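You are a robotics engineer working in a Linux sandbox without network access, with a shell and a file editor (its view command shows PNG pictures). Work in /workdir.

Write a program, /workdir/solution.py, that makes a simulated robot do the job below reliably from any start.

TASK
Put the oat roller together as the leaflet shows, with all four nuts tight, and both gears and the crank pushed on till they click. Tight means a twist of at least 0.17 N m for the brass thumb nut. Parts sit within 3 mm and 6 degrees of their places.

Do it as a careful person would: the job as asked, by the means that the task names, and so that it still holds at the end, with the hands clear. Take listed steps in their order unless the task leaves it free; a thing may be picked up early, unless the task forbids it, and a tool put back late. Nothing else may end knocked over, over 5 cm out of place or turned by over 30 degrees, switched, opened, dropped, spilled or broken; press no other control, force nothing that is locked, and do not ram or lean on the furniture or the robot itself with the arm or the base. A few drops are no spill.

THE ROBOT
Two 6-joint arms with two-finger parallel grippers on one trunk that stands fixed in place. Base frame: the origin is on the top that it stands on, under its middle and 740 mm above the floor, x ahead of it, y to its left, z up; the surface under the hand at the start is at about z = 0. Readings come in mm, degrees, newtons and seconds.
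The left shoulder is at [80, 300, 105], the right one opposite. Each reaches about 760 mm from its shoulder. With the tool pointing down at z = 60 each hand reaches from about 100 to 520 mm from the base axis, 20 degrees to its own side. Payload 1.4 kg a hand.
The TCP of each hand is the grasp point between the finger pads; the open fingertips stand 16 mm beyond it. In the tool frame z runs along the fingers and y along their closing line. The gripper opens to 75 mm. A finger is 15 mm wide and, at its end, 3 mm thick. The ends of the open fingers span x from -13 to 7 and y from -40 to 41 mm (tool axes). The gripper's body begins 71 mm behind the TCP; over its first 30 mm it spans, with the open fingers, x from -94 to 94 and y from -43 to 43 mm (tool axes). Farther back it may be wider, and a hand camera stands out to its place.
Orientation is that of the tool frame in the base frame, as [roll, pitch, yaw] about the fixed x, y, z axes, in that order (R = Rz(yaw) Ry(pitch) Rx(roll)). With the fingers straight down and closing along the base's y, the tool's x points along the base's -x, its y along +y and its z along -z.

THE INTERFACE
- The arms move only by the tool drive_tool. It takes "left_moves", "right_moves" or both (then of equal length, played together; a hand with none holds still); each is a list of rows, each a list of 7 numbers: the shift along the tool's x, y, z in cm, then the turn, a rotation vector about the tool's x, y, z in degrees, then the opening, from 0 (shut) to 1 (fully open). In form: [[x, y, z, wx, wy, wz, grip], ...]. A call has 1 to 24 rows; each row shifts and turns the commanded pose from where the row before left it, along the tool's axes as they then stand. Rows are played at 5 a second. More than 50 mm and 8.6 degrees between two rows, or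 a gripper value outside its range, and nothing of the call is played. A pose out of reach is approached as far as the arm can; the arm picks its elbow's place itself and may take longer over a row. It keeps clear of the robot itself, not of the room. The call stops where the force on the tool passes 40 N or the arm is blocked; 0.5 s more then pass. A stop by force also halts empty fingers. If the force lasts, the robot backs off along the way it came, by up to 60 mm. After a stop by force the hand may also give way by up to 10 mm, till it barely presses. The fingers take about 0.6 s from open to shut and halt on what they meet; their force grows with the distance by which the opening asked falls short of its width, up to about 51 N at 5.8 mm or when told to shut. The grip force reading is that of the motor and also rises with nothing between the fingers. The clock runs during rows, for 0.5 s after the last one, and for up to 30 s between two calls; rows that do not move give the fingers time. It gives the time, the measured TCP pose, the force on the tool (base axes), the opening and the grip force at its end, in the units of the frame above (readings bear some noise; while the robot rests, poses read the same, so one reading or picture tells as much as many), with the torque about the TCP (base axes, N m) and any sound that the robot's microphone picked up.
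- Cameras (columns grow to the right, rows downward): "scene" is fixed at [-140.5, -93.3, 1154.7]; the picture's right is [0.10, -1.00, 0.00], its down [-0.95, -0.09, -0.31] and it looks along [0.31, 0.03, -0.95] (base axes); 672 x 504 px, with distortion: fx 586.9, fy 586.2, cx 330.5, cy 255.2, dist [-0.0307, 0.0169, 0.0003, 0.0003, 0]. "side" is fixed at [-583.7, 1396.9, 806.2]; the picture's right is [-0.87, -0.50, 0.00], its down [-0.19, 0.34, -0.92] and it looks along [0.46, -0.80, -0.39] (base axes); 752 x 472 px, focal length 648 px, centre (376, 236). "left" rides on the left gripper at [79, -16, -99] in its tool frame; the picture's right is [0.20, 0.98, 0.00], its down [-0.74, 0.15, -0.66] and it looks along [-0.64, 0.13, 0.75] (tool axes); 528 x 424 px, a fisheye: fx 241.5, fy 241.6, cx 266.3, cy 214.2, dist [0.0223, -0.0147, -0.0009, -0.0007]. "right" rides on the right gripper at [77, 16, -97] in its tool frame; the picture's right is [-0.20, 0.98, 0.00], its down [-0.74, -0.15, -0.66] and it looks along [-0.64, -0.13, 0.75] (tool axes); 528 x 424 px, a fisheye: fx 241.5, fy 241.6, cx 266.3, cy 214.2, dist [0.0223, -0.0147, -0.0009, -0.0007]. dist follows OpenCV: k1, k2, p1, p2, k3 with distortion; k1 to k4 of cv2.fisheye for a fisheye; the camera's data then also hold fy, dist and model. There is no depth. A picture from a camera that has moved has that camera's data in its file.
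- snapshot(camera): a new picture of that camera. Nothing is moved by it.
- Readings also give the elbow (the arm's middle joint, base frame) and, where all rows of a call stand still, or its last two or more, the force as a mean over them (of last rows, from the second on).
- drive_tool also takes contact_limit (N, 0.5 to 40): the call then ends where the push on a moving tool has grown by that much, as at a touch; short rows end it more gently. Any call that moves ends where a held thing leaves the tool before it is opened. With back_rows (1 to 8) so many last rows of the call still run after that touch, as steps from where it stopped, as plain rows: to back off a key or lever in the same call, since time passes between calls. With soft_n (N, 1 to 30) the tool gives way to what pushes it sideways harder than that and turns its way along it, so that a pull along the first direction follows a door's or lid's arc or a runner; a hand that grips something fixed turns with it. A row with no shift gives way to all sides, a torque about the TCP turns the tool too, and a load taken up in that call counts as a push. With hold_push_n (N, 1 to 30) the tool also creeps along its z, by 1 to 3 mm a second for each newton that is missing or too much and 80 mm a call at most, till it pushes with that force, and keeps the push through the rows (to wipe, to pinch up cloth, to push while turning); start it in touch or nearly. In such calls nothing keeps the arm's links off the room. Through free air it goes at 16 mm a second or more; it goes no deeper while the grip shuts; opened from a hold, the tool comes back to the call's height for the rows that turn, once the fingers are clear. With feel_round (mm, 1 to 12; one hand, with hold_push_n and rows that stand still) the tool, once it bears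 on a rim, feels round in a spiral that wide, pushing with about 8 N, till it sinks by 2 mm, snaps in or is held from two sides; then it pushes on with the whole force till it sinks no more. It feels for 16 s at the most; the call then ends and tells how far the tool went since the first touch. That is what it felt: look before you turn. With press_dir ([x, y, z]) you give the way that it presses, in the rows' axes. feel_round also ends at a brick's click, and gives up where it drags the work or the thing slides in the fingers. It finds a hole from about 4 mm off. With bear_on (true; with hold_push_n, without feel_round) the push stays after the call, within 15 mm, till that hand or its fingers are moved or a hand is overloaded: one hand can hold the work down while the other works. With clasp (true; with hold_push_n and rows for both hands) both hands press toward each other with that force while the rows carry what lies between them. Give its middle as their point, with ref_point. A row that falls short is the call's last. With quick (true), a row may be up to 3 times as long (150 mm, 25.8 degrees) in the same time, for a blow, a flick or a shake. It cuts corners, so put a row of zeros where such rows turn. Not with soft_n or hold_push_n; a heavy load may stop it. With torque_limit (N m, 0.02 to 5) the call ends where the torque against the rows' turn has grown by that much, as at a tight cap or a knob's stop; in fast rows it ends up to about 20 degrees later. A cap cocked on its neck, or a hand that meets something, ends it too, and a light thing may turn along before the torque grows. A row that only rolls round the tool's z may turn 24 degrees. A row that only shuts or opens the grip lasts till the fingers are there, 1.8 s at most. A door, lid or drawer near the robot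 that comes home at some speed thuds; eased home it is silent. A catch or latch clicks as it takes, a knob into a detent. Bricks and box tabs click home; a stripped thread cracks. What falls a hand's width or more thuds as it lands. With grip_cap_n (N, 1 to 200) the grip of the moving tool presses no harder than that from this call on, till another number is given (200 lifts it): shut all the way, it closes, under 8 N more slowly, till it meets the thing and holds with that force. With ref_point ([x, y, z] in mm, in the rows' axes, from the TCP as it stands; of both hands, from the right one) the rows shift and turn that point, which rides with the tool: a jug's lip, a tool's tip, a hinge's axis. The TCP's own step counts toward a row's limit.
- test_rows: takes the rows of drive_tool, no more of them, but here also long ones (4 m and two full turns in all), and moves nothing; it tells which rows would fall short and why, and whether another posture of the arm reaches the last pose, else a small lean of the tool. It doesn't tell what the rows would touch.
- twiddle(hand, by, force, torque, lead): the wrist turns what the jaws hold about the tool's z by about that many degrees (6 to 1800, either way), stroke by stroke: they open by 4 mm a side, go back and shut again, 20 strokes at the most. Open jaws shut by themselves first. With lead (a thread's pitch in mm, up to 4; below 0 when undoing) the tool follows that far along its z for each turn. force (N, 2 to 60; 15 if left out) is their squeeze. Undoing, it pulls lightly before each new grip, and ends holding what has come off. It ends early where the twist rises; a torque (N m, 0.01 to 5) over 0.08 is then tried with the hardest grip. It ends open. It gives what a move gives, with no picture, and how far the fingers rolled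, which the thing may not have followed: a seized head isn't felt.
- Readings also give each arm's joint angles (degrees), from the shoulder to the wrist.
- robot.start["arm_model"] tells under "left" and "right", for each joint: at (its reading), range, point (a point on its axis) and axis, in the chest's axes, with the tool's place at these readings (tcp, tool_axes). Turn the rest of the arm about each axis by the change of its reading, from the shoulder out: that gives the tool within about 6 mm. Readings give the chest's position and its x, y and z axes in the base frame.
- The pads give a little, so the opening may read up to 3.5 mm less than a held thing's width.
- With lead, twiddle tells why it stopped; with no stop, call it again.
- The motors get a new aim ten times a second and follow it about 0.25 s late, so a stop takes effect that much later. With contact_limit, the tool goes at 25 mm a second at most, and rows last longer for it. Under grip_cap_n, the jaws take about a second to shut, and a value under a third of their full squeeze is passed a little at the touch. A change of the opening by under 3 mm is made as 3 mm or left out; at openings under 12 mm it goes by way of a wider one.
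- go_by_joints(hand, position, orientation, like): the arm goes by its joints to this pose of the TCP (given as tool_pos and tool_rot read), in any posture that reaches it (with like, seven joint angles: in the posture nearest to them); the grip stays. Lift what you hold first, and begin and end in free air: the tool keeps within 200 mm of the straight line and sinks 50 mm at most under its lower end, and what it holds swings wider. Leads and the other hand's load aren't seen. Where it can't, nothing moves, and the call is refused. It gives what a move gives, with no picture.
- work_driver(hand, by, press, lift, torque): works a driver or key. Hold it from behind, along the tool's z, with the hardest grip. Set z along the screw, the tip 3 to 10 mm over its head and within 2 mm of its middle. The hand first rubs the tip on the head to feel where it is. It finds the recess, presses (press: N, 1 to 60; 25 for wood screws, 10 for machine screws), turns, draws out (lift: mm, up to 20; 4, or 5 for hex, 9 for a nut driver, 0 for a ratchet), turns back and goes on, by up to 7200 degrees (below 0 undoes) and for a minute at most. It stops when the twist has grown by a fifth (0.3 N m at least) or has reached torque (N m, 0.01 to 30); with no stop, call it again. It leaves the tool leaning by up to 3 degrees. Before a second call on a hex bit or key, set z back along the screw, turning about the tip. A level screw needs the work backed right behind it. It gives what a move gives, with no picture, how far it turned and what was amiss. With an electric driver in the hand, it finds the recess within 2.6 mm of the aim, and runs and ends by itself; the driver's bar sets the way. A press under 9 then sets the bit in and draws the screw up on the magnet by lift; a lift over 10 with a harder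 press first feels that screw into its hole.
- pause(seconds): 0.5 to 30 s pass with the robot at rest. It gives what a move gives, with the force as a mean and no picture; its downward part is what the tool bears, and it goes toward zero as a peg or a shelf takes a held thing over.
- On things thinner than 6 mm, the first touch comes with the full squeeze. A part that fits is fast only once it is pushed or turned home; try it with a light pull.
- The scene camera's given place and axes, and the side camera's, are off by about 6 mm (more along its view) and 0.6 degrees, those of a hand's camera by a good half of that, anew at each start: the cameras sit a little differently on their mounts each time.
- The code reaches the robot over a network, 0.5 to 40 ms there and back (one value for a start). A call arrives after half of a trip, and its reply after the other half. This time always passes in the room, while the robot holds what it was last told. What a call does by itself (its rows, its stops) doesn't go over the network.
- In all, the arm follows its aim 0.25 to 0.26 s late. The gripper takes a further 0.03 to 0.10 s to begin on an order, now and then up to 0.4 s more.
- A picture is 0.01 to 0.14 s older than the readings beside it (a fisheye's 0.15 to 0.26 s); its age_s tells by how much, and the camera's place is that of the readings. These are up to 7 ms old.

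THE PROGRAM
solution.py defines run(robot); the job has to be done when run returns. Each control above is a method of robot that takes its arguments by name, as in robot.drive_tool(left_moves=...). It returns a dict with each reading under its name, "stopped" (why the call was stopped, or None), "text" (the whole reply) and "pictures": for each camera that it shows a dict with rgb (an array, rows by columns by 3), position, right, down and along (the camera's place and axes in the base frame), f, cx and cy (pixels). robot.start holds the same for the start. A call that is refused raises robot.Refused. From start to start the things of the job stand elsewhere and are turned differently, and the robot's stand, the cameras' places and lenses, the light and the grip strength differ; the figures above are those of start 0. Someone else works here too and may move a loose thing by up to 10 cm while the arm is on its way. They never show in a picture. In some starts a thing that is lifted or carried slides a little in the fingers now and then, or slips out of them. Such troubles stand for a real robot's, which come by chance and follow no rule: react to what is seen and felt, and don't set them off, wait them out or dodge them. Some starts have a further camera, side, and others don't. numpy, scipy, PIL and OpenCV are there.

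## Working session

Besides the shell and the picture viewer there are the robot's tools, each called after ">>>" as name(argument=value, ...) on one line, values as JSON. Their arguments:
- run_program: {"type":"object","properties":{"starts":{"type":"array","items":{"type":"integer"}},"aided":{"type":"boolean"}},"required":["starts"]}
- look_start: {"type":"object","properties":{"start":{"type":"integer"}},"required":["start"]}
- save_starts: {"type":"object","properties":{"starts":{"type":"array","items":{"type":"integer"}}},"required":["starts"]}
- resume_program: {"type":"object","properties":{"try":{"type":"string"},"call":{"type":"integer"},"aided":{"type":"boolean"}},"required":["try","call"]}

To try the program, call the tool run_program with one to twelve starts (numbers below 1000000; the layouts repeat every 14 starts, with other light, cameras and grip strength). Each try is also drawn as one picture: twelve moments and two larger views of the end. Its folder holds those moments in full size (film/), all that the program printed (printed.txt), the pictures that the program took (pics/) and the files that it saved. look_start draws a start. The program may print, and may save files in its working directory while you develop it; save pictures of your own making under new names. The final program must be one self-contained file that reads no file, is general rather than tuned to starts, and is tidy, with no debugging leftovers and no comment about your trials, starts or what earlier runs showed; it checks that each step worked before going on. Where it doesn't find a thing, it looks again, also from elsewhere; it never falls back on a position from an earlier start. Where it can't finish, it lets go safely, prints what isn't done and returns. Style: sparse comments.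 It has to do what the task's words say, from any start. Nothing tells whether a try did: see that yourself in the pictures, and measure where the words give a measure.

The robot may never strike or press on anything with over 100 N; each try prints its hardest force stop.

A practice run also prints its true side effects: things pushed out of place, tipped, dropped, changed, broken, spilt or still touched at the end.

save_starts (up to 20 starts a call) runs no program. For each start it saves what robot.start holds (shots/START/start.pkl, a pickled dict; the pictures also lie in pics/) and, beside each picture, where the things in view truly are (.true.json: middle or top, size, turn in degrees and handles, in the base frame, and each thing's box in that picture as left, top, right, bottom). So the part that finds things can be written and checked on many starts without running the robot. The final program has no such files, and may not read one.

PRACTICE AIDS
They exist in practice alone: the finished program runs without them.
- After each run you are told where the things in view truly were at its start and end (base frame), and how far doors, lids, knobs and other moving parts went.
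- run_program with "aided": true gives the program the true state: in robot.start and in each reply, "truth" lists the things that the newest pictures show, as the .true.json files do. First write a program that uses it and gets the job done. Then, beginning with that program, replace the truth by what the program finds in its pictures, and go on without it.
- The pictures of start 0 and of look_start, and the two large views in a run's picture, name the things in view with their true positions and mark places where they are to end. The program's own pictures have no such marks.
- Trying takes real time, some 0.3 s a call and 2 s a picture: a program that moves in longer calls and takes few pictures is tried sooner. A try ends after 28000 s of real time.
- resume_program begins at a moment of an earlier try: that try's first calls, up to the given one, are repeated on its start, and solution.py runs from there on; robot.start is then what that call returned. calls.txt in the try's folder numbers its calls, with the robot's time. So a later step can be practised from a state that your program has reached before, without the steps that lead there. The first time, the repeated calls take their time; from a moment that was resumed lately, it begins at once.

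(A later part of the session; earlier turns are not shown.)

```bash
cd /workdir; cat src/i_job.py
```

```text
# ---------------------------------------------------------------- carrying things

TIP = np.array([0.0, 0.0, 15.5])
SEARCH = np.array([(0, 0), (1.2, 0), (-1.2, 0), (0, 0), (0, 1), (0, -1), (2.4, 0), (-2.4, 0), (1.4, 1.2), (-1.4, -1.2), (1.4, -1.2), (-1.4, 1.2)])


class Place:
    """Where a thing is to go: it comes in against `out` and first meets its seat `entry` before the goal.

    It is let go `short` of the goal, leaning aside by `lean`, and comes to rest within `play` of `home` from the goal."""

    def __init__(self, goal, entry=0.0, play=None, out=UP, lean=(0, 0, 0), home=(0, 0, 0), short=0.0, turns=None, push=0.0):
        self.out, self.lean, self.home = np.array([out, lean, home], float)
        self.goal, self.entry, self.play, self.short, self.turns, self.push = goal, entry, play, short, turns, push

    def on(self, T):
        place = copy(self)
        place.goal, place.out, place.lean, place.home = T @ self.goal, *(T[:3, :3] @ v for v in (self.out, self.lean, self.home))
        return place

    def left(self, T):
        return (T[:3, 3] - self.goal[:3, 3]) @ self.out

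    def at(self, distance, goal=None):
        return moved(self.goal if goal is None else goal, self.out * distance)

    def goals(self, kind):
        return self.goal @ (symmetries(kind) if self.turns is None else self.turns)

    def paths(self, G):
        free = moved(self.at(self.short, G), self.home)
        return np.stack([free, self.at(self.entry / 2, G), free @ shift(z=-18), free @ shift(z=-36), self.at(self.entry + 16, G)], -3)


def shaft_seat(y, x, end, rest, push, turns=None):
    return Place(shift(x, y, SHAFT_Z) @ rest, end - x, spread(0.6, (0.5, 0.5, 0.5)), (1, 0, 0), turns=turns, push=push)


SEATS = {
    'frame': [Place(shift(STUD_X, 0, PLATE), STUD_TOP - PLATE, spread((0.1, 0.1, 0.8), (0.8, 0.6, 0.1)), lean=(2, 0, 0)).on(rz(a))
              for a in (0, 180)],
    'box': [Place(shift(0, -2.2, PLATE), FRAME_TOP - PLATE, spread((0.1, 0.1, 1), (1, 1, 0.1)), lean=(0, 4.5, 0), home=(0, 3, 0), short=5.5)],
    'fluted roller': [Place(shift(0, -ROLLER_Y, SHAFT_Z), 21, spread((0.1, 0.2, 0.5), (0.7, 0.5, 0.2)))],
    'black roller': [Place(shift(0, ROLLER_Y, SHAFT_Z), 21, spread((0.1, 0.2, 0.5), (0.7, 0.5, 0.2)))],
    'bar': [Place(shift(a * STUD_X, 0, FRAME_TOP), STUD_TOP - FRAME_TOP, spread((0.2, 0.2, 0.7), (0.5, 0.5, 0.1)),
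                  lean=(0.7 * a, 0, 0), short=5.5) for a in (-1, 1)],
    'nut': [Place(shift(*at, BAR_TOP), STUD_TOP - BAR_TOP, spread(0.3, (0.2, 0.2, 0.2)), short=6) for at in STUDS],
    'white gear': [shaft_seat(ROLLER_Y, 48, 60, ry(90), 16)],
    'brass gear': [shaft_seat(-ROLLER_Y, 48, 74, ry(90), 16)],
    'crank': [shaft_seat(-ROLLER_Y, 61, 74, np.eye(4), 8, rx(np.arange(-45, 46, 7.5)))],
    'hopper': [Place(shift(0, 0, BAR_TOP), 11, spread((0.2, 0.2, 1), (0.8, 0.8, 0.2)))],
    'lid': [Place(shift(0, 0, BAR_TOP + 70), 6, spread((0.2, 0.2, 1.5), (1.2, 1.2, 0.2)))]}


def pick_paths(G):
    return np.stack([G, G @ shift(z=-18), G @ shift(z=-42), moved(G, 22 * UP)], -3)


def slant(paths):
    """A cost for a tilted closing line; infinite where the hand would dip into the table."""
    low = apply(paths[:, 0], hand_shape(20, 1.0).hull)[..., 2].min(-1)
    return np.where(low > -4, 0.6 * paths[:, 0, 2, 1] ** 2, np.inf)


def wrench(arm, poses, force, slack=0.0):
    """A cost for what a push with the fingertips asks of the soft wrist."""
    torque = np.abs(arm.chain.effort(arm.joints_for(poses, False)[0], TIP, force)[..., 3:]).max(-1)
    return np.where(torque < 3 + slack / 5, torque ** 2 / 2, np.inf)


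def touches(spot, out, toward, azimuths, leans, opening=0):
    """Tool poses whose foremost fingertip corner touches a spot on a face that looks along `out`."""
    side = unit(np.cross(toward, out))
    frame = pose(np.array([np.cross(side, -out), side, -out]).T, spot)
    G = frame @ rz(np.array(azimuths, float))[:, None, None] @ ry(np.array(leans, float))[:, None] @ rz(np.arange(0, 360, 15.0))
    G, tips = G.reshape(-1, 4, 4), hand_shape(opening).hull
    tips = apply(G, tips[tips[:, 2] > 15]) - spot
    weight = np.exp(-(tips @ out))[..., None]
    contact = (tips * weight).sum(1) / weight.sum(1)
    return moved(G, -contact + (contact @ out - (tips @ out).min(1))[:, None] * out)


class Choices:
    """What each grip would cost one arm at one end of a carry; the exact cost is worked out on demand."""

    def __init__(self, room, grips, paths, spares, costs=0.0):
        self.room, self.grips, self.paths, self.spares, self.known = room, grips, paths, spares, {}
        self.costs = costs + slant(paths.reshape(-1, *paths.shape[2:])).reshape(paths.shape[:2])
        self.bound = (self.costs + strain(room.arm, paths, room.slack).max(-1)).min(1)

    def exact(self, i):
        """Cost, index of the path, and the room to leave beside each finger."""
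        if i not in self.known:
            for k, spare in enumerate(self.spares):
                cost, j = self.room.best(self.paths[i], self.costs[i], self.grips[i].opening(spare))
                self.known[i] = cost + k, j, spare
                if j is not None:
                    break
        return self.known[i]

    def some(self, count):
        """The cheaper of the ways that work."""
        order = [i for i in np.argsort(self.bound + [g.cost for g in self.grips]) if self.bound[i] < np.inf]
        return list(islice((Way(self, i) for i in order if self.exact(i)[0] < np.inf), count))


class Way:
    """How one arm uses one grip at one end of a carry."""

    def __init__(self, choices, i):
        self.arm, self.grip = choices.room.arm, choices.grips[i]
        cost, self.index, self.spare = choices.exact(i)
        self.cost, self.path, self.swept = cost + self.grip.cost, choices.paths[i][self.index], np.zeros((0, 4))

    @property
    def zone(self):
        """Spheres round the room that it needs."""
        arm, hand = self.arm, hand_shape(round(self.grip.opening(self.spare)), self.arm.chain.sign).balls
        C, r = arm_balls(arm, arm.joints_for(self.path[0], False)[0], False)
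        return np.vstack([np.c_[C, r], self.swept, *[placed(T, hand) for T in self.path]])


def placed(T, balls):
    return np.c_[apply(T, balls[:, :3]), balls[:, 3]]


def by_cost(ways):
    return sorted(ways, key=lambda way: way.cost)


def pick_choices(room, kind, T, grips):
    tools = np.array([g.tool for g in grips])[:, None]
    return Choices(room, grips, pick_paths(T @ symmetries(kind) @ tools), (6, 3))


def place_costs(arm, place, goals, G, slack=0.0):
    """What it costs to push a thing home with the tool at G, and to leave it swung away from its rest."""
    costs = wrench(arm, G, -place.push * place.out, slack) if place.push else 0.0
    return costs + 8 * (place.turns is not None) * (1 - goals[..., 2, 2])


def place_choices(room, kind, place, grips):
    goals = place.goals(kind)
    G = goals @ np.array([g.tool for g in grips])[:, None]
    return Choices(room, grips, place.paths(G), (3.5, 2), place_costs(room.arm, place, goals, G, room.slack))


def cheapest(first, second):
    """The way to pick whose grip serves both ends of a carry best, in a list that is empty if there is none."""
    own = np.array([g.cost for g in first.grips])
    bound, found = own + first.bound + second.bound, []
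    for i in np.argsort(bound):
        least = found[0].cost if found else np.inf
        if bound[i] >= least - 0.3:
            break
        cost = own[i] + second.exact(i)[0]
        if cost + first.bound[i] < least and cost + first.exact(i)[0] < least:
            found = [Way(first, i)]
            found[0].cost += second.exact(i)[0]
    return found


class Hands(Scout):
    """Picking up and putting down."""

    def grasp(self, thing, way):
        arm, grip, turn = way.arm, way.grip, symmetries(thing.kind)[way.index]
        tool, centre, self.tried = turn @ grip.tool, apply(turn, grip.centre), grip
        log('PICK', thing.kind, arm.side, np.round(thing.pose[:3, 3]), 'tool z', np.round((thing.pose @ tool)[:3, 2], 2), 'x', np.round((thing.pose @ tool)[:3, 0], 2), 'centre', grip.centre, 'cost', round(grip.cost, 2), round(way.cost, 2), way.spare)  #D
        self.go(arm, arm.joints_for(thing.pose @ tool @ shift(z=-42))[0], grip.opening(way.spare))
        self.world.loosen(thing, spread((0, 0, thing.kind not in ROUND), (1, 1, 0)), flat_axes(thing))
        self.sight(arm, thing)
        arm.line(thing.pose @ tool @ shift(z=-18))
        self.sight(arm, thing)
        arm.line(thing.pose @ tool, 8)
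        arm.settle(thing.pose @ tool, apply(inv(tool), centre), within=0.6)
        arm.hold = Grip(tool, centre, grip.width, grip.cost)

    def pick(self, thing, way):
        self.grasp(thing, way)
        arm, grip, tool, centre = way.arm, way.grip, way.arm.hold.tool, way.arm.hold.centre
        if thing.pose[2, 3] < 30:
            thing.stood = thing.pose
        self.world.hand_over(thing, arm)
        arm.fingers(0)
        log('closed', arm.opening, 'for', grip.width, 'rel', np.round(twist_of(inv(tool) @ inv(thing.rel)) * [57.3, 57.3, 57.3, 1, 1, 1], 1))  #D
        if not max(grip.width - 4.5, 0.8) < arm.opening < grip.width + 2.5:
            self.let_go(arm, max(grip.opening(way.spare), arm.opening + 6), None)
            thing.lost = True
            raise Trouble('the grip on the %s failed' % thing.kind)
        axes = pose(tool[:3, :3], centre)
        self.world.loosen(thing, spread((1.5, 0.5, 1.5), (0.4, 1.5, 0.4)), axes)
        self.world.pin(thing, inv(tool), spread((0.5, 20, 0.5), (20, 0.2, 20)), axes)
        arm.load = WEIGHT.get(thing.kind, 0.3)
        arm.line(moved(arm.pose, 22 * UP), 8, rest=2)
        self.check_hold(arm, 1.0)

    def check_hold(self, arm, slip):
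        """Sees how the held thing lies in the fingers now; True if it has slid."""
        thing, sd = arm.held, spread((0.4, 1.5, 0.8), (1, 0.1, 1))
        before, axes = thing.rel, pose(inv(thing.rel)[:3, :3], arm.hold.centre)
        self.world.loosen(thing, slip * sd, axes)
        arm.look()
        self.world.widen(arm, arm.view, thing, (4 * sd, 8 * sd), axes)
        log('in hand', np.round(twist_of(inv(arm.hold.tool) @ inv(thing.rel)) * [57.3, 57.3, 57.3, 1, 1, 1], 1), thing.match, 'F', arm.force, arm.torque)  #D
        return max(gap(before @ axes, thing.rel @ axes)) > 3.5

    def let_go(self, arm, opening, parent):
        thing = arm.held
        self.world.hand_over(thing, parent)
        arm.load, arm.push, arm.target = 0.0, None, arm.q
        arm.play([arm.chain.forward(arm.q)] * 3, [arm.grip, opening, opening])
        self.world.loosen(thing, spread(0.7, 0.7))
        arm.retreat()

    def carry(self, arm, place):
        """Brings the held thing to just before its place; returns the goal chosen and the room beside the fingers."""
        thing, arm.place = arm.held, place
        for _ in range(3):
            grip = Grip(inv(thing.rel), arm.hold.centre, arm.hold.width, 0)
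            cost, j, spare = place_choices(Room(arm, alone=True, slack=2.5), thing.kind, place, [grip]).exact(0)
            if j is None:
                raise Trouble('the %s cannot be put in place as it is held' % thing.kind)
            turn = inv(place.goal) @ place.goals(thing.kind)[j]
            log('CARRY', thing.kind, round(cost, 1), 'tool z', np.round((place.goal @ turn @ grip.tool)[:3, 2], 2))  #D
            self.go(arm, arm.joints_for(place.at(place.entry + 16) @ turn @ grip.tool)[0])
            if not self.check_hold(arm, 1.5):
                break
        return turn, spare

    def set_down(self, arm, T):
        thing, place = arm.held, Place(T, 8 * (arm.held.kind in ROLLERS))
        turn, spare = self.carry(arm, place)
        arm.line(place.at(5) @ turn @ inv(thing.rel))
        arm.line(place.at(-1.5) @ turn @ inv(thing.rel), 3, trust=0)
        self.let_go(arm, arm.hold.opening(spare), None)
        self.world.put_on_table(thing, T if thing.kind in ROLLERS else T @ turn, 2, 3)
        self.sight(arm, thing)

    def insert(self, arm, locate):
        """Feeds the held thing a little way into the place that `locate` gives from what is known."""
        thing = arm.held
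        turn, spare = self.carry(arm, locate())
        for offset in SEARCH:
            for _ in range(2):
                place = locate()
                T = place.at(place.entry + 3) @ turn @ inv(thing.rel)
                arm.line(T, 6)
                self.check_hold(arm, 0.3)
                place = locate()
                if gap(T @ thing.rel, place.at(place.entry + 3) @ turn)[0] < 1.5:
                    break
            across = unit(np.cross(place.out, thing.middle - arm.camera[:3, 3]))
            T = moved(place.at(place.entry + 2.5), offset @ np.array([np.cross(across, place.out), across])) @ turn @ inv(thing.rel)
            arm.line(T)
            arm.settle(T, thing.rel[:3, 3], place.out)
            before, depth = arm.force, 8.5 if place.push else min(5.0, place.entry - place.short - 1.5 * bool(place.short))
            arm.line(moved(T, -place.out * (2.5 + depth)), 1.5, trust=0, contact_limit=14)
            left, resisted = place.left(thing.pose), (arm.force - before) @ place.out > 5
            log('bite', offset, 'left', round(left, 1), 'of', place.entry, 'F', arm.force - before, arm.torque, 'off', self.off(thing, place, turn), arm.stopped)  #D
            if left < place.entry - 5.7 or (not place.push and not resisted and left < place.entry - depth + 1.9):
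                return turn, spare
            arm.line(T, 3, trust=0)
        raise Trouble('the %s does not go in' % thing.kind)

    def slide(self, arm, place, turn, end, lean=0.0, within=1.6, tries=7):
        """Slides the held thing on until it is `end` from its goal, freeing it where it catches; True if it got there."""
        thing, left = arm.held, None
        side = unit(np.cross(place.out, (0.1, 1, 0.1)))
        for k in range(tries):
            wander = lean + 1.2 * min(k, 1) * rotvec(2.4 * k * place.out) @ side
            tool = moved(place.goal, wander) @ turn @ inv(thing.rel)
            if k:
                arm.line(place.at(min(left + 2.5, place.entry - 2), tool), 3, trust=0)
            arm.line(place.at(end - 1.5, tool), 5, trust=0, contact_limit=6 + arm.load + 1.5 * k)
            if k % 3 == 2:
                self.check_hold(arm, 0.7)
            left = place.left(thing.pose)
            log('slide', k, 'F', arm.force, arm.torque, 'off', self.off(thing, place, turn), arm.stopped)  #D
            if left < end + within:
                return True
        return False

    def off(self, thing, place, turn):  #D
        return np.round(twist_of(inv(place.goal @ turn) @ thing.pose) * [57.3, 57.3, 57.3, 1, 1, 1], 1)  #D

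    def poise(self, spots, out, leans, force, distance, opening=0, skip=(), extra=()):
        """Brings a fingertip to some distance before one of some spots on a face that looks along `out`: (arm, touching pose)."""
        found = []
        for arm, spot in product(self.arms, spots):
            G = touches(spot, out, (0.1, 0.3, 1), range(0, 360, 30), leans, opening)
            paths = np.stack([moved(G, d * out) for d in (3, distance / 2, distance)], 1)
            cost, i = Room(arm, skip, extra, True).best(paths, wrench(arm, G, -force * out) + 2 * (1 + G[:, :3, 2] @ out), opening, 300)
            if i is not None:
                found.append((cost, arm, G[i]))
        if not found:
            raise Trouble('no finger gets to the place to push')
        cost, arm, G = min(found, key=lambda f: f[0])
        log('POISE', arm.side, cost, np.round(G[:3, 2], 2), np.round(out, 2))  #D
        self.go(arm, arm.joints_for(moved(G, distance * out))[0], opening)
        return arm, G

    def press(self, thing, place, spots, forces, opening=0):
        """Presses a thing on toward its place with the fingertips, at one of some spots (in its frame), till it clicks."""
        before = thing.pose
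        arm, G = self.poise(apply(before, spots), place.out, range(0, 61, 12), min(forces[-1], 18), 30, opening)
        arm.look()
        G = thing.pose @ inv(before) @ G
        arm.line(place.at(3, G))
        T = place.at(-place.left(thing.pose), G)
        self.push(arm, T, TIP, place.out, forces)
        arm.line(place.at(30, T))
        return arm

    def shove(self, thing, goal, spot, out):
        """Moves a light thing sideways to a goal, with a fingertip on a spot (in its frame) that looks along `out`."""
        before, distance = self.base.pose, max((apply(thing.pose, spot) - apply(goal, spot)) @ out, 0) + 14
        arm, G = self.poise([apply(goal, spot)], out, range(15, 91, 15), 3, distance, 0, (thing,), [(thing.shape, goal)])
        arm.look()
        G = self.base.pose @ inv(before) @ G
        arm.line(moved(G, distance * out))
        arm.line(moved(G, -0.8 * out), 2.5, trust=0, rest=3)
        arm.line(moved(G, 14 * out), 5)
        return arm

    def push(self, arm, T, point, out, forces):
        arm.clicked = False
        for force in forces:
            went = arm.line(T, 3, trust=0, push=(point, -force * out), rest=3)
            log('push', force, 'F', round(arm.force @ out, 1), arm.force, arm.torque, 'off', apply(arm.pose, point) - apply(T, point), round(gap(arm.pose, T)[1], 1), arm.clicked)  #D
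            if arm.clicked or not went or (apply(T, point) - apply(arm.pose, point)) @ out > 6:
                break
        arm.line(T, 3, trust=0)
```

```bash
cd /workdir; cat src/k_haul.py src/j_move.py
```

```text
# ---------------------------------------------------------------- bringing the base to where it can be worked on

SWING = 170.0
XS, YS, YAWS = np.arange(-40, 810, 10.0), np.arange(-760, 770, 10.0), np.arange(0, 360, 6.0)
RELAY_COST = 1.5
AWKWARD = ('box', *CLICKING)


def spin(v, angle):
    c, s = np.cos(angle), np.sin(angle)
    return np.stack([c * v[..., 0] - s * v[..., 1], s * v[..., 0] + c * v[..., 1]], -1)


def trail(stud, step, pieces=4):
    """How the base (x, y, yaw in radians, from where it stood) swings behind a stud that is drawn along a step."""
    states, yaw = [], np.zeros(stud.shape[:-1])
    for k in range(pieces):
        lever = unit(spin(stud, yaw))
        yaw = yaw + (lever[..., 0] * step[..., 1] - lever[..., 1] * step[..., 0]) / pieces / SWING
        states.append(np.concatenate([stud + step * (k + 1) / pieces - spin(stud, yaw), yaw[..., None]], -1))
    return np.stack(states, -2)


STROKES = np.array([(stud, length * spin(unit(stud), np.radians(angle))) for stud in STUDS
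                    for angle in range(-100, 101, 25) for length in (45, 80, 120)])
TRAILS = trail(STROKES[:, 0], STROKES[:, 1])


def flat_pose(state):
    return moved(rz(np.degrees(state[..., 2])), state * [1, 1, 0])


def flat_state(T):
    return np.r_[T[:2, 3], np.radians(yaw_of(T))]


def onward(state, move):
    return np.concatenate([state[..., :2] + spin(move, state[..., 2]), state[..., 2:] + move[..., 2:]], -1)


def cell(state):
    return (np.round(np.degrees(state[..., 2]) / 6).astype(int) % len(YAWS),
            *(np.clip(np.round((state[..., k] - ticks[0]) / 10).astype(int), 0, len(ticks) - 1) for k, ticks in enumerate((XS, YS))))


def contacts(outlines, margin):
    """For each yaw and place of the base, one bit for each outline that it comes near."""
    ring = margin * spin(np.array([1.0, 0]), np.arange(8) * np.pi / 4)
    plate = (np.array(list(product((-85, 85), (-72, 72))))[:, None] + ring).reshape(-1, 2)
    bits = np.zeros((len(YAWS), len(XS), len(YS)), np.int32)
    for k, outline in enumerate(outlines):
        outline = outline[ConvexHull(outline[:, :2]).vertices, :2] - (XS[0], YS[0])
        for layer, yaw in zip(bits, np.radians(YAWS)):
            P = np.round(1.6 * (outline[:, None] + spin(plate, yaw)).reshape(-1, 2)[:, ::-1]).astype(np.int32)
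            layer |= cv2.fillConvexPoly(np.zeros_like(layer), cv2.convexHull(P), 1 << k, shift=4)
    return bits


def outline(thing):
    return apply(thing.pose, thing.shape.hull)


def earlier(kind):
    return list(SEATS)[:list(SEATS).index(kind)]


def kit_of(kinds, T=np.eye(4)):
    return [(shape_of('base'), T)] + [(shape_of(kind), T @ seat.goal) for kind in kinds for seat in SEATS[kind]]


class Hauler(Mover):
    def seat_table(self, arm, kind):
        """The cost of seating a part, by the base's distance from an arm and its turn."""
        place, goals = SEATS[kind][0], SEATS[kind][0].goals(kind)[::2]
        kit = np.vstack([apply(T, shape.skin[0]) for shape, T in kit_of(earlier(kind))])
        kit = kit[np.linalg.norm(kit - apply(place.goal, shape_of(kind).middle), axis=1) < 140]
        bases = np.array([shift(*arm.chain.foot[:2]) @ shift(r) for r in range(180, 661, 20)])[:, None] @ rz(np.arange(0, 360, 10.0))
        table, there = np.full(bases.shape[:2], 9.0), SimpleNamespace(push=place.push, out=bases[..., :3, :3] @ place.out, turns=place.turns)
        for grip, goal in product(grips_for(*self.world.of(kind)), goals):
            G, hand = goal @ grip.tool, hand_shape(round(grip.opening(2)), arm.chain.sign)
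            path = place.paths(G)
            if G[2, 2] < -0.15 and all(hand_room(hand, T, kit) > 2 for T in path):
                cost = grip.cost + 0.6 * G[2, 1] ** 2 + strain(arm, bases[..., None, :, :] @ path[[0, 3, 4]]).max(-1)
                np.minimum(table, cost + place_costs(arm, there, goal, bases @ G), out=table)
        return table + 0.3 * beyond(table, 0, 3) ** 2 + 0.3 * maximum_filter(table, 3, mode=('nearest', 'wrap'))

    def awkwardness(self):
        """For each yaw and place of the base, what it would cost to put the kit together there."""
        yaw, P, parts = np.radians(YAWS)[:, None, None], np.dstack(np.meshgrid(XS, YS, indexing='ij')), np.inf
        for arm in self.arms:
            d, r = P - arm.chain.foot[:2], reach_of(arm, P)
            turned = np.degrees(yaw - np.arctan2(d[..., 1], d[..., 0])) % 360
            at = np.clip(np.round((r - 180) / 20).astype(int), 0, 24), np.round(turned / 10).astype(int) % 36
            tables = [self.seat_table(arm, kind) for kind in AWKWARD]
            parts = np.minimum(parts, np.float32([table[at] + beyond(r, 320, 470) / 30 for table in tables]))
        cost = 0.6 * parts.sum(0)
        cost += (beyond(np.min([reach_of(arm, P) for arm in self.arms], 0), 0, 440) / 25) ** 2
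        cost += (beyond(np.linalg.norm(P, axis=-1), 255, np.inf) / 25) ** 2
        tall = floor_map(apply(self.world.of('leaflet')[0].pose, shape_of('leaflet').skin[0]), [(*a.chain.foot[:2], 52) for a in self.arms])
        for ahead, room in ((0, 175), (150, 110), (220, 110)):
            cost += np.minimum((beyond(tall(P + spin(np.array([ahead, 0]), yaw)), room, np.inf) / 20) ** 2, 9)
        for thing in self.loose():
            cost += 0.6 * np.all([(reach_of(arm, thing.middle) > 640) | (reach_of(arm, P) > 520) for arm in self.arms], 0)
            arm = min(self.arms, key=lambda a: reach_of(a, thing.middle))
            if reach_of(arm, thing.middle) > 560 or thing.kind in ROLLERS:
                lane = floor_map(np.linspace(arm.chain.foot, thing.middle, 200))
                cost += np.minimum((beyond(lane(P), 150, np.inf) / 40) ** 2, 3) * (reach_of(arm, thing.middle) > 480)
        for corner, side in product(product((-85, 85), (-72, 72)), self.table):
            cost[P @ side[:2] + spin(np.array(corner), yaw) @ side[:2] + side[2] > 25] = np.inf
        return cost

    def hindrance(self, state):
        """How much harder than is usual the awkward parts would be to fit, with the base at a state."""
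        T, skip, total = flat_pose(state), [self.base] + self.loose(), 0
        for kind in ('black roller', *AWKWARD):
            rooms, grips = [Room(arm, skip, kit_of(earlier(kind), T), True, -1.0) for arm in self.arms], grips_for(*self.world.of(kind))
            costs = sorted(way.cost for room in rooms for way in place_choices(room, kind, SEATS[kind][0].on(T), grips).some(4))
            total += beyond(np.mean((costs + [9, 7])[:2]), 0, 4.5 if kind in CLICKING else 3)
            log('HINDRANCE', kind, state * [1, 1, 57.3], np.round(costs[:3], 1))  #D
        return total

    def settled_route(self, awkward, stuck, barred):
        """A route for the base whose end has been tried out in detail; what is learnt goes into `awkward`."""
        for _ in range(12):
            route = self.base_route(awkward, stuck, barred)
            end = route[1][-1]
            if self.tried_ends[cell(end)]:
                break
            extra, turn = self.hindrance(end), (YAWS - np.degrees(end[2]) + 180) % 360 - 180
            apart = np.sqrt((turn[:, None, None] / 14) ** 2 + ((XS[:, None] - end[0]) / 45) ** 2 + ((YS - end[1]) / 45) ** 2)
            awkward += extra * np.exp(-apart ** 2)
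            self.tried_ends |= apart < 0.3
            if extra < 0.6:
                break
        return route

    def base_route(self, awkward, stuck, barred):
        """The cheapest strokes for the base, the states that it passes, and the things that must make way."""
        free = [t for t in self.loose() if t.kind not in ROLLERS and t not in stuck and min(reach_of(a, t.middle) for a in self.arms) < 640]
        fixed = [outline(t) for t in self.world.known if t not in free and t is not self.base]
        fixed += [*np.split(FOOT_PLATES, 2), np.array(list(product((-100, 45), (-45, 45))))]
        blocked = (contacts(fixed, 8) > 0) | (awkward == np.inf)
        touched, crowded = (contacts(list(map(outline, free)), margin) for margin in (6, 26))
        finish = awkward + 1.5 * (contacts(fixed, 26) > 0)
        hope = np.where(blocked, np.inf, finish).astype(np.float32)
        for _, (axis, step) in product(range(36), enumerate((0.13, 0.07, 0.07))):
            np.minimum(hope, np.minimum(np.roll(hope, 1, axis), np.roll(hope, -1, axis)) + np.float32(step), out=hope)
        start = flat_state(self.base.pose)
        states, cost, bits, strokes = start[None], np.zeros(1), np.zeros(1, np.int32), np.zeros((1, 0), int)
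        best = np.inf, [], 0
        for depth in range(12):
            last = bits | crowded[cell(states)] * bool(depth)
            total = cost + RELAY_COST * np.bitwise_count(last) + np.minimum(finish[cell(states)], 1e4)
            if total.min() < best[0]:
                best = total.min(), strokes[total.argmin()], last[total.argmin()]
            passed = onward(states[:, None, None], TRAILS)
            ends = [states[:, None, :2] + spin(v, states[:, None, 2]) for v in (STROKES[:, 0], STROKES.sum(1))]
            effort = np.min([sum((beyond(reach_of(arm, end), 230, 520) / 70) ** 2 for end in ends) for arm in self.arms], 0)
            allowed = (effort < 9) & ~blocked[cell(passed)].any(-1)
            if not depth:
                allowed[0, barred] = False
            i, k = np.nonzero(allowed)
            states, cost, strokes = passed[i, k, -1], cost[i] + 1 + effort[i, k], np.c_[strokes[i], k]
            bits = bits[i] | np.bitwise_or.reduce(touched[cell(passed[i, k])], -1)
            order = np.argsort(cost + RELAY_COST * np.bitwise_count(bits) + hope[cell(states)])
            order = order[np.sort(np.unique(np.ravel_multi_index([c[order] // 2 for c in cell(states)], hope.shape), return_index=True)[1])][:2500]
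            states, cost, bits, strokes = states[order], cost[order], bits[order], strokes[order]
            if not len(order) or cost.min() + hope.min() > best[0]:
                break
        passed = [start]
        for k in best[1]:
            passed += list(onward(passed[-1], TRAILS[k]))
        log('ROUTE', round(best[0], 1), list(best[1]), 'from', start * [1, 1, 57.3], 'to', passed[-1] * [1, 1, 57.3], round(finish[cell(passed[-1])], 1), round(hope.min(), 1), [t.kind for k, t in enumerate(free) if best[2] >> k & 1])  #D
        return list(best[1]), passed, [t for k, t in enumerate(free) if best[2] >> k & 1]

    def reserve(self, states):
        end = flat_pose(states[-1])
        self.reserved = [(*apply(flat_pose(state), (x, y, 0))[:2], 52) for state in states for x, y in product((-52, 0, 52), (-38, 38))]
        self.reserved += [(*apply(end, (x, 0, 0))[:2], r) for x, r in ((0, 135), (130, 55), (190, 55))]

    def haul_ways(self, stroke):
        base, (stud, step) = self.base, STROKES[stroke]
        grips = [g for g in grips_of('base') if np.allclose(g.centre[:2], stud)]
        force, ways = base.pose[:3, :3] @ np.r_[3.5 * unit(step), 10], []
        for arm in self.arms:
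            ends = []
            for T in (base.pose, base.pose @ flat_pose(TRAILS[stroke, -1])):
                room, G = Room(arm, (base,), [(base.shape, T)], True), T @ np.array([g.tool for g in grips])[:, None]
                stretched = beyond(arm.joints_for(G, False)[0][..., 2], 72, np.inf) / 6
                ends.append(Choices(room, grips, pick_paths(G), (6, 4), wrench(arm, G, force) + stretched))
            ways += cheapest(*ends)
        return by_cost(ways)

    def haul(self, stroke, way):
        """Takes most of the base's weight at one stud and draws it along the table; True if it followed."""
        base, arm, (stud, step) = self.base, way.arm, STROKES[stroke]
        self.grasp(base, way)
        arm.fingers(0)
        if not 1.5 < arm.opening < 8:
            raise Trouble('the grip on a stud failed')
        B, point, tool = base.pose, apply(inv(arm.hold.tool), arm.hold.centre), inv(base.pose) @ arm.pose
        start, push = apply(arm.pose, point), (point, B[:3, :3] @ np.r_[5 * unit(step), 19])
        way_points = moved(B @ flat_pose(TRAILS[stroke]) @ tool, 4 * UP)
        if arm.line(moved(B @ tool, 4 * UP), 3, trust=0, push=push):
            log('lift', arm.opening, apply(arm.pose, point) - start, arm.force, arm.torque, round(gap(arm.pose, B @ tool)[1], 1))  #D
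            arm.follow(arm.joints_for(way_points)[0], 2 if reach_of(arm, start) > 540 else 7, trust=0, push=push)
        log('hauled', arm.opening, apply(arm.pose, point) - apply(way_points[-1], point), arm.force, arm.torque, round(gap(arm.pose, way_points[-1])[1], 1), arm.stopped)  #D
        T = B @ flat_pose(trail(stud, ((apply(arm.pose, point) - start) @ B[:3, :3])[:2])[-1])
        self.world.put(base, T, None, spread((0.05, 0.05, 2 + np.linalg.norm(step) / 20), (2, 2, 0.1)), shift(*stud))
        arm.line(T @ tool, 3, trust=0)
        arm.fingers(arm.hold.opening(way.spare))
        arm.resync()
        arm.retreat(42)
        self.sight(arm, base)
        log('after', flat_state(T) * [1, 1, 57.3], flat_state(base.pose) * [1, 1, 57.3], base.match, 'planned', flat_state(B @ flat_pose(TRAILS[stroke, -1])) * [1, 1, 57.3], 'stud', stud, 'step', step)  #D
        return np.linalg.norm(apply(base.pose, arm.hold.centre) - start) > 14

    def bring_base(self):
        awkward, stuck, barred, hauls = self.awkwardness(), [], [], 0
        self.tried_ends = np.zeros(awkward.shape, bool)
        for _ in range(36):
            in_the_way = []
            try:
                self.review()
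                strokes, states, in_the_way = self.settled_route(awkward, stuck, barred)
                if not strokes or hauls > 13:
                    break
                self.reserve(states)
                if in_the_way:
                    in_the_way.sort(key=lambda t: np.linalg.norm(t.middle - self.base.middle))
                    self.put_aside(in_the_way[0])
                    continue
                barred.append(strokes[0])
                for way in self.haul_ways(strokes[0])[:1]:
                    barred, hauls = [] if self.haul(strokes[0], way) else barred, hauls + 1
            except Trouble as trouble:
                stuck += [t for t in in_the_way[:1] if not t.lost]
                self.recover(trouble)
        self.reserve([flat_state(self.base.pose)])

    def recover(self, trouble):
        """Frees the hands after a step went wrong."""
        log('TROUBLE', repr(trouble), traceback.format_exc() if not isinstance(trouble, Trouble) else '')  #D
        if self.tried:
            self.tried.cost, self.tried = self.tried.cost + 0.8, None
        for arm in self.arms:
            arm.resync()
            if arm.held:
                self.put_back(arm)
            elif arm.pose[2, 3] < 230:
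                if arm.grip < arm.opening - 1:
                    arm.fingers(arm.opening + 10)
                arm.retreat(30)

    def put_back(self, arm):
        thing, place = arm.held, arm.place
        if place and place.left(thing.pose) < place.entry + 8 and gap(place.at(place.left(thing.pose)), thing.pose)[0] < 12:
            arm.line(place.at(place.entry + 16 - place.left(thing.pose), arm.pose), 4, trust=0)
        self.check_hold(arm, 2)
        grip, room = Grip(inv(thing.rel), arm.hold.centre, arm.hold.width, 0), Room(arm, alone=True, slack=2.5)
        if place_choices(room, thing.kind, Place(thing.stood), [grip]).some(1):
            return self.set_down(arm, thing.stood)
        found = self.best_stop(thing, [SimpleNamespace(arm=arm, grip=grip, cost=0)])
        if not found:
            raise Trouble('there is no room for the %s' % thing.kind)
        self.set_down(arm, found[1])


# ---------------------------------------------------------------- rearranging things on the table

def floor_map(points, discs=()):
    """A function that tells how far places on the table are from some points, from discs (x, y, r) and from the trunk."""
    corner, free = np.array(EVERYWHERE[0]), np.ones((525, 350), np.uint8)
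    cells = np.clip((points[:, :2] - corner) / 4 + 0.5, 0, (349, 524)).astype(int)
    free[cells[:, 1], cells[:, 0]] = 0
    for x, y, r in [(0, 0, 50), (-60, 0, 50), *discs]:
        cv2.circle(free, (round((x - corner[0]) / 4), round((y - corner[1]) / 4)), round(r / 4), 0, -1)
    distance = 4 * cv2.distanceTransform(free, cv2.DIST_L2, 5)
    return lambda P: lookup(distance, (P[..., :2] - corner) / 4)


def beyond(value, low, high):
    return np.maximum(np.maximum(low - value, value - high), 0)


def reach_of(arm, P):
    return np.linalg.norm(P[..., :2] - arm.chain.foot[:2], axis=-1)


def finger_spots(thing, outward):
    """Where a fingertip may draw a thing in: hooked over its far top edge, or pressed on its top."""
    P = apply(thing.pose, thing.shape.skin[0])
    centre = P.mean(0)
    P = P[np.abs((P - centre) @ np.cross(UP, outward)) < 5]
    along, top = (P - centre) @ outward, P[:, 2].max()
    spots = [(along[P[:, 2] > top - 2.5].max() + 6, top - 1.6)]
    spots += [(s, P[np.abs(along - s) < 3, 2].max()) for s in (0, -8, -24, -40) if np.any(np.abs(along - s) < 3)]
    return [np.r_[(centre + s * outward)[:2], z] for s, z in spots]


class Mover(Hands):
    def pick_ways(self, thing, skip=()):
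        return by_cost(way for arm in self.arms
                       for way in pick_choices(Room(arm, skip, alone=True), thing.kind, thing.pose, grips_of(thing.kind)).some(8))

    def place_ways(self, thing, places, skip=()):
        rooms = [Room(arm, (thing, *skip), alone=True) for arm in self.arms]
        return by_cost(way for room, place in product(rooms, places)
                       for way in place_choices(room, thing.kind, place, grips_for(thing)).some(max(3, 8 // len(places))))

    def carry_ways(self, things, places, skip=(), extra=()):
        """Ways to take one of some like things straight to one of the places."""
        kind, ways = things[0].kind, []
        for arm in self.arms:
            room = Room(arm, skip, alone=True)
            ends = [place_choices(Room(arm, skip, extra, True), kind, place, grips_of(kind)) for place in places]
            for thing in things:
                first = pick_choices(room, kind, thing.pose, grips_of(kind))
                for k, second in enumerate(ends):
                    for way in cheapest(first, second):
                        way.thing, way.place = thing, k
                        ways.append(way)
        return by_cost(ways)

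    def stops(self, thing, zone):
        """Clear places for a thing, within the part of the table that things stood on, and what each costs."""
        space = floor_map(Room(self.arms[0], (thing,), alone=True).points, [*self.reserved, *zone])
        spots = np.array(list(product(range(-20, 660, 24), range(-720, 721, 24), [0])), float)
        spots = spots[((spots[:, :2] @ self.table[:, :2].T + self.table[:, 2]).max(1) < -0.5 * thing.shape.radius) & (space(spots) > 20)]
        spins = rz(np.arange(0, 1 if thing.kind in ROUND else 360 if thing.kind in ROLLERS else 360 / len(symmetries(thing.kind)), 20.0))
        lying = shift(z=15.5) if thing.kind in ROLLERS else thing.pose if thing.parent is None and thing.pose[2, 3] < 20 else thing.stood
        lying = moved(lying, -apply(lying, thing.shape.middle) * [1, 1, 0])
        stops = (moved(np.tile(np.eye(4), (len(spots), 1, 1)), spots)[:, None] @ spins @ lying).reshape(-1, 4, 4)
        room = (space(apply(stops, thing.shape.balls[:, :3])) - thing.shape.balls[:, 3]).min(1)
        stops, room = (x[room > (22 if thing.kind in ROLLERS else 10)] for x in (stops, room))
        awkward = [np.minimum(beyond(reach_of(arm, stops[:, :3, 3]), 230, 500) / 100, 1.5) for arm in self.arms]
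        by_trunk = beyond(np.linalg.norm(stops[:, :2, 3] + (30, 0), axis=1), 200, np.inf) / 50
        return stops, 25 / np.minimum(room, 60) + np.min(awkward, 0) + 0.4 * np.max(awkward, 0) + by_trunk

    def best_stop(self, thing, givers, takers=(), zone=()):
        """A place where one of the giving ways can leave a thing for one of the taking ways: (giver, pose), or None."""
        kind, legs = thing.kind, [leg for leg in (givers, takers) if leg]
        stops, cost = self.stops(thing, zone)
        poses = stops[:, None] @ symmetries(kind)[::3 if kind in ROUND else 36 if kind in ROLLERS else 1]

        def bound(way):
            G = poses @ way.grip.tool
            level = slant(G.reshape(-1, 1, 4, 4)).reshape(G.shape[:2])
            return (level + np.maximum(strain(way.arm, G), strain(way.arm, G @ shift(z=-42)))).min(1)

        def exact(leg, way, T):
            if leg is givers:
                return place_choices(rooms[way.arm], kind, Place(T), [way.grip]).exact(0)[0]
            return pick_choices(Room(way.arm, (thing,), [(thing.shape, T)], True), kind, T, [way.grip]).exact(0)[0]

        rooms = {arm: Room(arm, (thing,), alone=True) for arm in self.arms}
        tables, best = [np.array([way.cost + bound(way) for way in leg]) for leg in legs] if len(stops) else [], (np.inf, None)
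        for tries in range(200 if tables else 0):
            total = cost + sum(table.min(0) for table in tables)
            s = total.argmin()
            if total[s] + 0.3 + tries / 20 >= best[0]:
                break
            near, found = np.linalg.norm(stops[:, :2, 3] - stops[s, :2, 3], axis=1) < 40, cost[s]
            chosen = [table[:, s].argmin() for table in tables]
            for leg, table, i in zip(legs, tables, chosen):
                true = leg[i].cost + exact(leg, leg[i], stops[s])
                table[i, near] += np.clip(true - table[i, s], 0, 1.5)
                found += true
            cost[s] += 1
            if found < best[0]:
                best = found, (givers[chosen[0]], stops[s])
        return best[1]

    def relay(self, thing, givers, takers=(), zone=()):
        found = self.best_stop(thing, givers, takers, zone)
        log('RELAY', thing.kind, np.round(thing.middle), len(givers), len(takers), found and np.round(found[1][:2, 3]))  #D
        if found:
            self.pick(thing, found[0])
            self.set_down(found[0].arm, found[1])
        return bool(found)

    def put_aside(self, thing, zone=(), busy=()):
        if not self.relay(thing, self.lay_hold(thing, busy), (), zone):
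            raise Trouble('there is no room for the %s' % thing.kind)

    def make_way(self, plan, busy):
        """Puts aside the loose thing that is most in the way of a plan; False if the plan fails even without them all."""
        others = [t for t in self.loose() if t not in busy]
        ways = plan(others) if others and len(busy) < 4 else []
        if not ways:
            return False
        zone = ways[0].zone

        def distance(thing):
            balls = placed(thing.pose, thing.shape.balls)
            return (cdist(balls[:, :3], zone[:, :3]) - balls[:, 3:] - zone[:, 3]).min()

        blocker = min(others, key=distance)
        log('MAKE WAY', blocker.kind, distance(blocker), [t.kind for t in busy])  #D
        self.put_aside(blocker, zone[zone[:, 2] - zone[:, 3] < 2 * blocker.middle[2] + 10][:, [0, 1, 3]], busy)
        return True

    def lay_hold(self, thing, busy=()):
        """Ways to pick a thing up, once others are out of the way and it has been drawn within reach."""
        busy, failed = (*busy, thing), 0
        for _ in range(12):
            ways = self.pick_ways(thing)
            if ways:
                return ways
            if not self.make_way(lambda skip: self.pick_ways(thing, skip), busy):
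                ways = self.draw_ways(thing)
                if ways:
                    failed += not self.draw(thing, ways[failed // 2 % len(ways)], min(5 + 2.5 * failed, 10))
                elif not self.make_way(lambda skip: self.draw_ways(thing, skip), busy):
                    break
        raise Trouble('the %s cannot be reached' % thing.kind)

    def draw_ways(self, thing, skip=()):
        """For each spot of a far thing, the best way to draw it nearer with a fingertip."""
        arm = min(self.arms, key=lambda a: reach_of(a, thing.middle))
        room, balls = Room(arm, (thing, *skip), alone=True), placed(thing.pose, thing.shape.balls)
        space, radial = floor_map(room.points), unit((thing.middle - arm.chain.foot) * [1, 1, 0])
        skin, wanted = apply(thing.pose, thing.shape.skin[0][::3]), np.clip(reach_of(arm, thing.middle) - 615, 35, 70)
        found = {}
        for angle, length in product((0, 15, -15, 30, -30, 45, -45), (wanted, 30) if reach_of(arm, thing.middle) > 560 and thing.pose[2, 3] < 20 else ()):
            outward = apply(rz(angle), radial)
            steps = np.outer(np.linspace(0, -length, 5), outward)
            gaps = space(skin + steps[:, None]).min(1)
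            if gaps[1:].min() < min(gaps[0], 8):
                continue
            for k, spot in enumerate(finger_spots(thing, outward)):
                own = k / 2 + (angle / 30) ** 2 + (wanted - length) / 25 + 10 / min(gaps[-1] + 3, 30)
                if k in found and found[k].cost < own + 1:
                    continue
                G = touches(spot, UP, radial, (-12, 0, 12), range(34, 76, 3), 13)
                G = G[apply(G, hand_shape(13, arm.chain.sign).hull)[..., 2].min(-1) > 3]
                paths = np.stack([moved(G, 2.5 * UP), moved(G, 16 * UP), moved(G, 2.5 * UP + steps[-1])], 1)
                for way in Choices(room, [Grip(np.eye(4), spot, 0, own)], paths[None], (0,)).some(1) if len(G) else []:
                    way.step, way.swept = steps[-1], np.vstack([balls + [*step, 0] for step in steps])
                    found[k] = min(way, found.get(k, way), key=lambda w: w.cost)
        return by_cost(found.values())

    def draw(self, thing, way, force):
        """Draws a thing along the table with a fingertip; True if it followed."""
        arm, G = way.arm, moved(way.path[0], -2.5 * UP)
        point, start, offset = apply(inv(G), way.grip.centre), thing.middle, moved(G, -thing.middle)
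        log('DRAW', thing.kind, np.round(thing.middle), round(reach_of(arm, thing.middle)), np.round(G[:3, :3].T, 2).tolist(), way.grip.centre - start, way.step, round(way.cost, 1), force)  #D
        self.go(arm, arm.joints_for(moved(G, 28 * UP + 40 * unit(way.step)))[0], 13)
        self.world.loosen(thing, spread((0, 0, thing.kind not in ROUND), (1, 1, 0)), flat_axes(thing))
        self.sight(arm, thing)
        arm.line(moved(offset, thing.middle + 16 * UP + 12 * unit(way.step)))
        self.sight(arm, thing)
        G, start, push = moved(offset, thing.middle), thing.middle, (point, -force * UP)
        arm.line(moved(G, 5 * UP), 5)
        log('over', apply(arm.pose, point) - apply(G, point), arm.force, arm.q, arm.stopped)  #D
        arm.line(G, 3, trust=0, push=push)
        log('pressed', apply(arm.pose, point) - apply(G, point), arm.force, arm.stopped)  #D
        arm.line(moved(G, way.step), 8, trust=0, push=push)
        log('drawn', apply(arm.pose, point) - apply(G, point), arm.force, arm.stopped)  #D
        arm.line(moved(G, way.step + 25 * UP), 8, trust=0)
        view, T = View(arm.picture()), thing.pose
        for share in (0.9, 0.5, 0):
            self.world.put_on_table(thing, moved(T, share * way.step), 8, 10)
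            arm.look(view)
            if (thing.match or 0) > 0.45:
                log('after', thing.middle - start, thing.match)  #D
                return np.linalg.norm(thing.middle - start) > 12
        self.refind(thing)
        return np.linalg.norm(thing.middle - start) > 12
```

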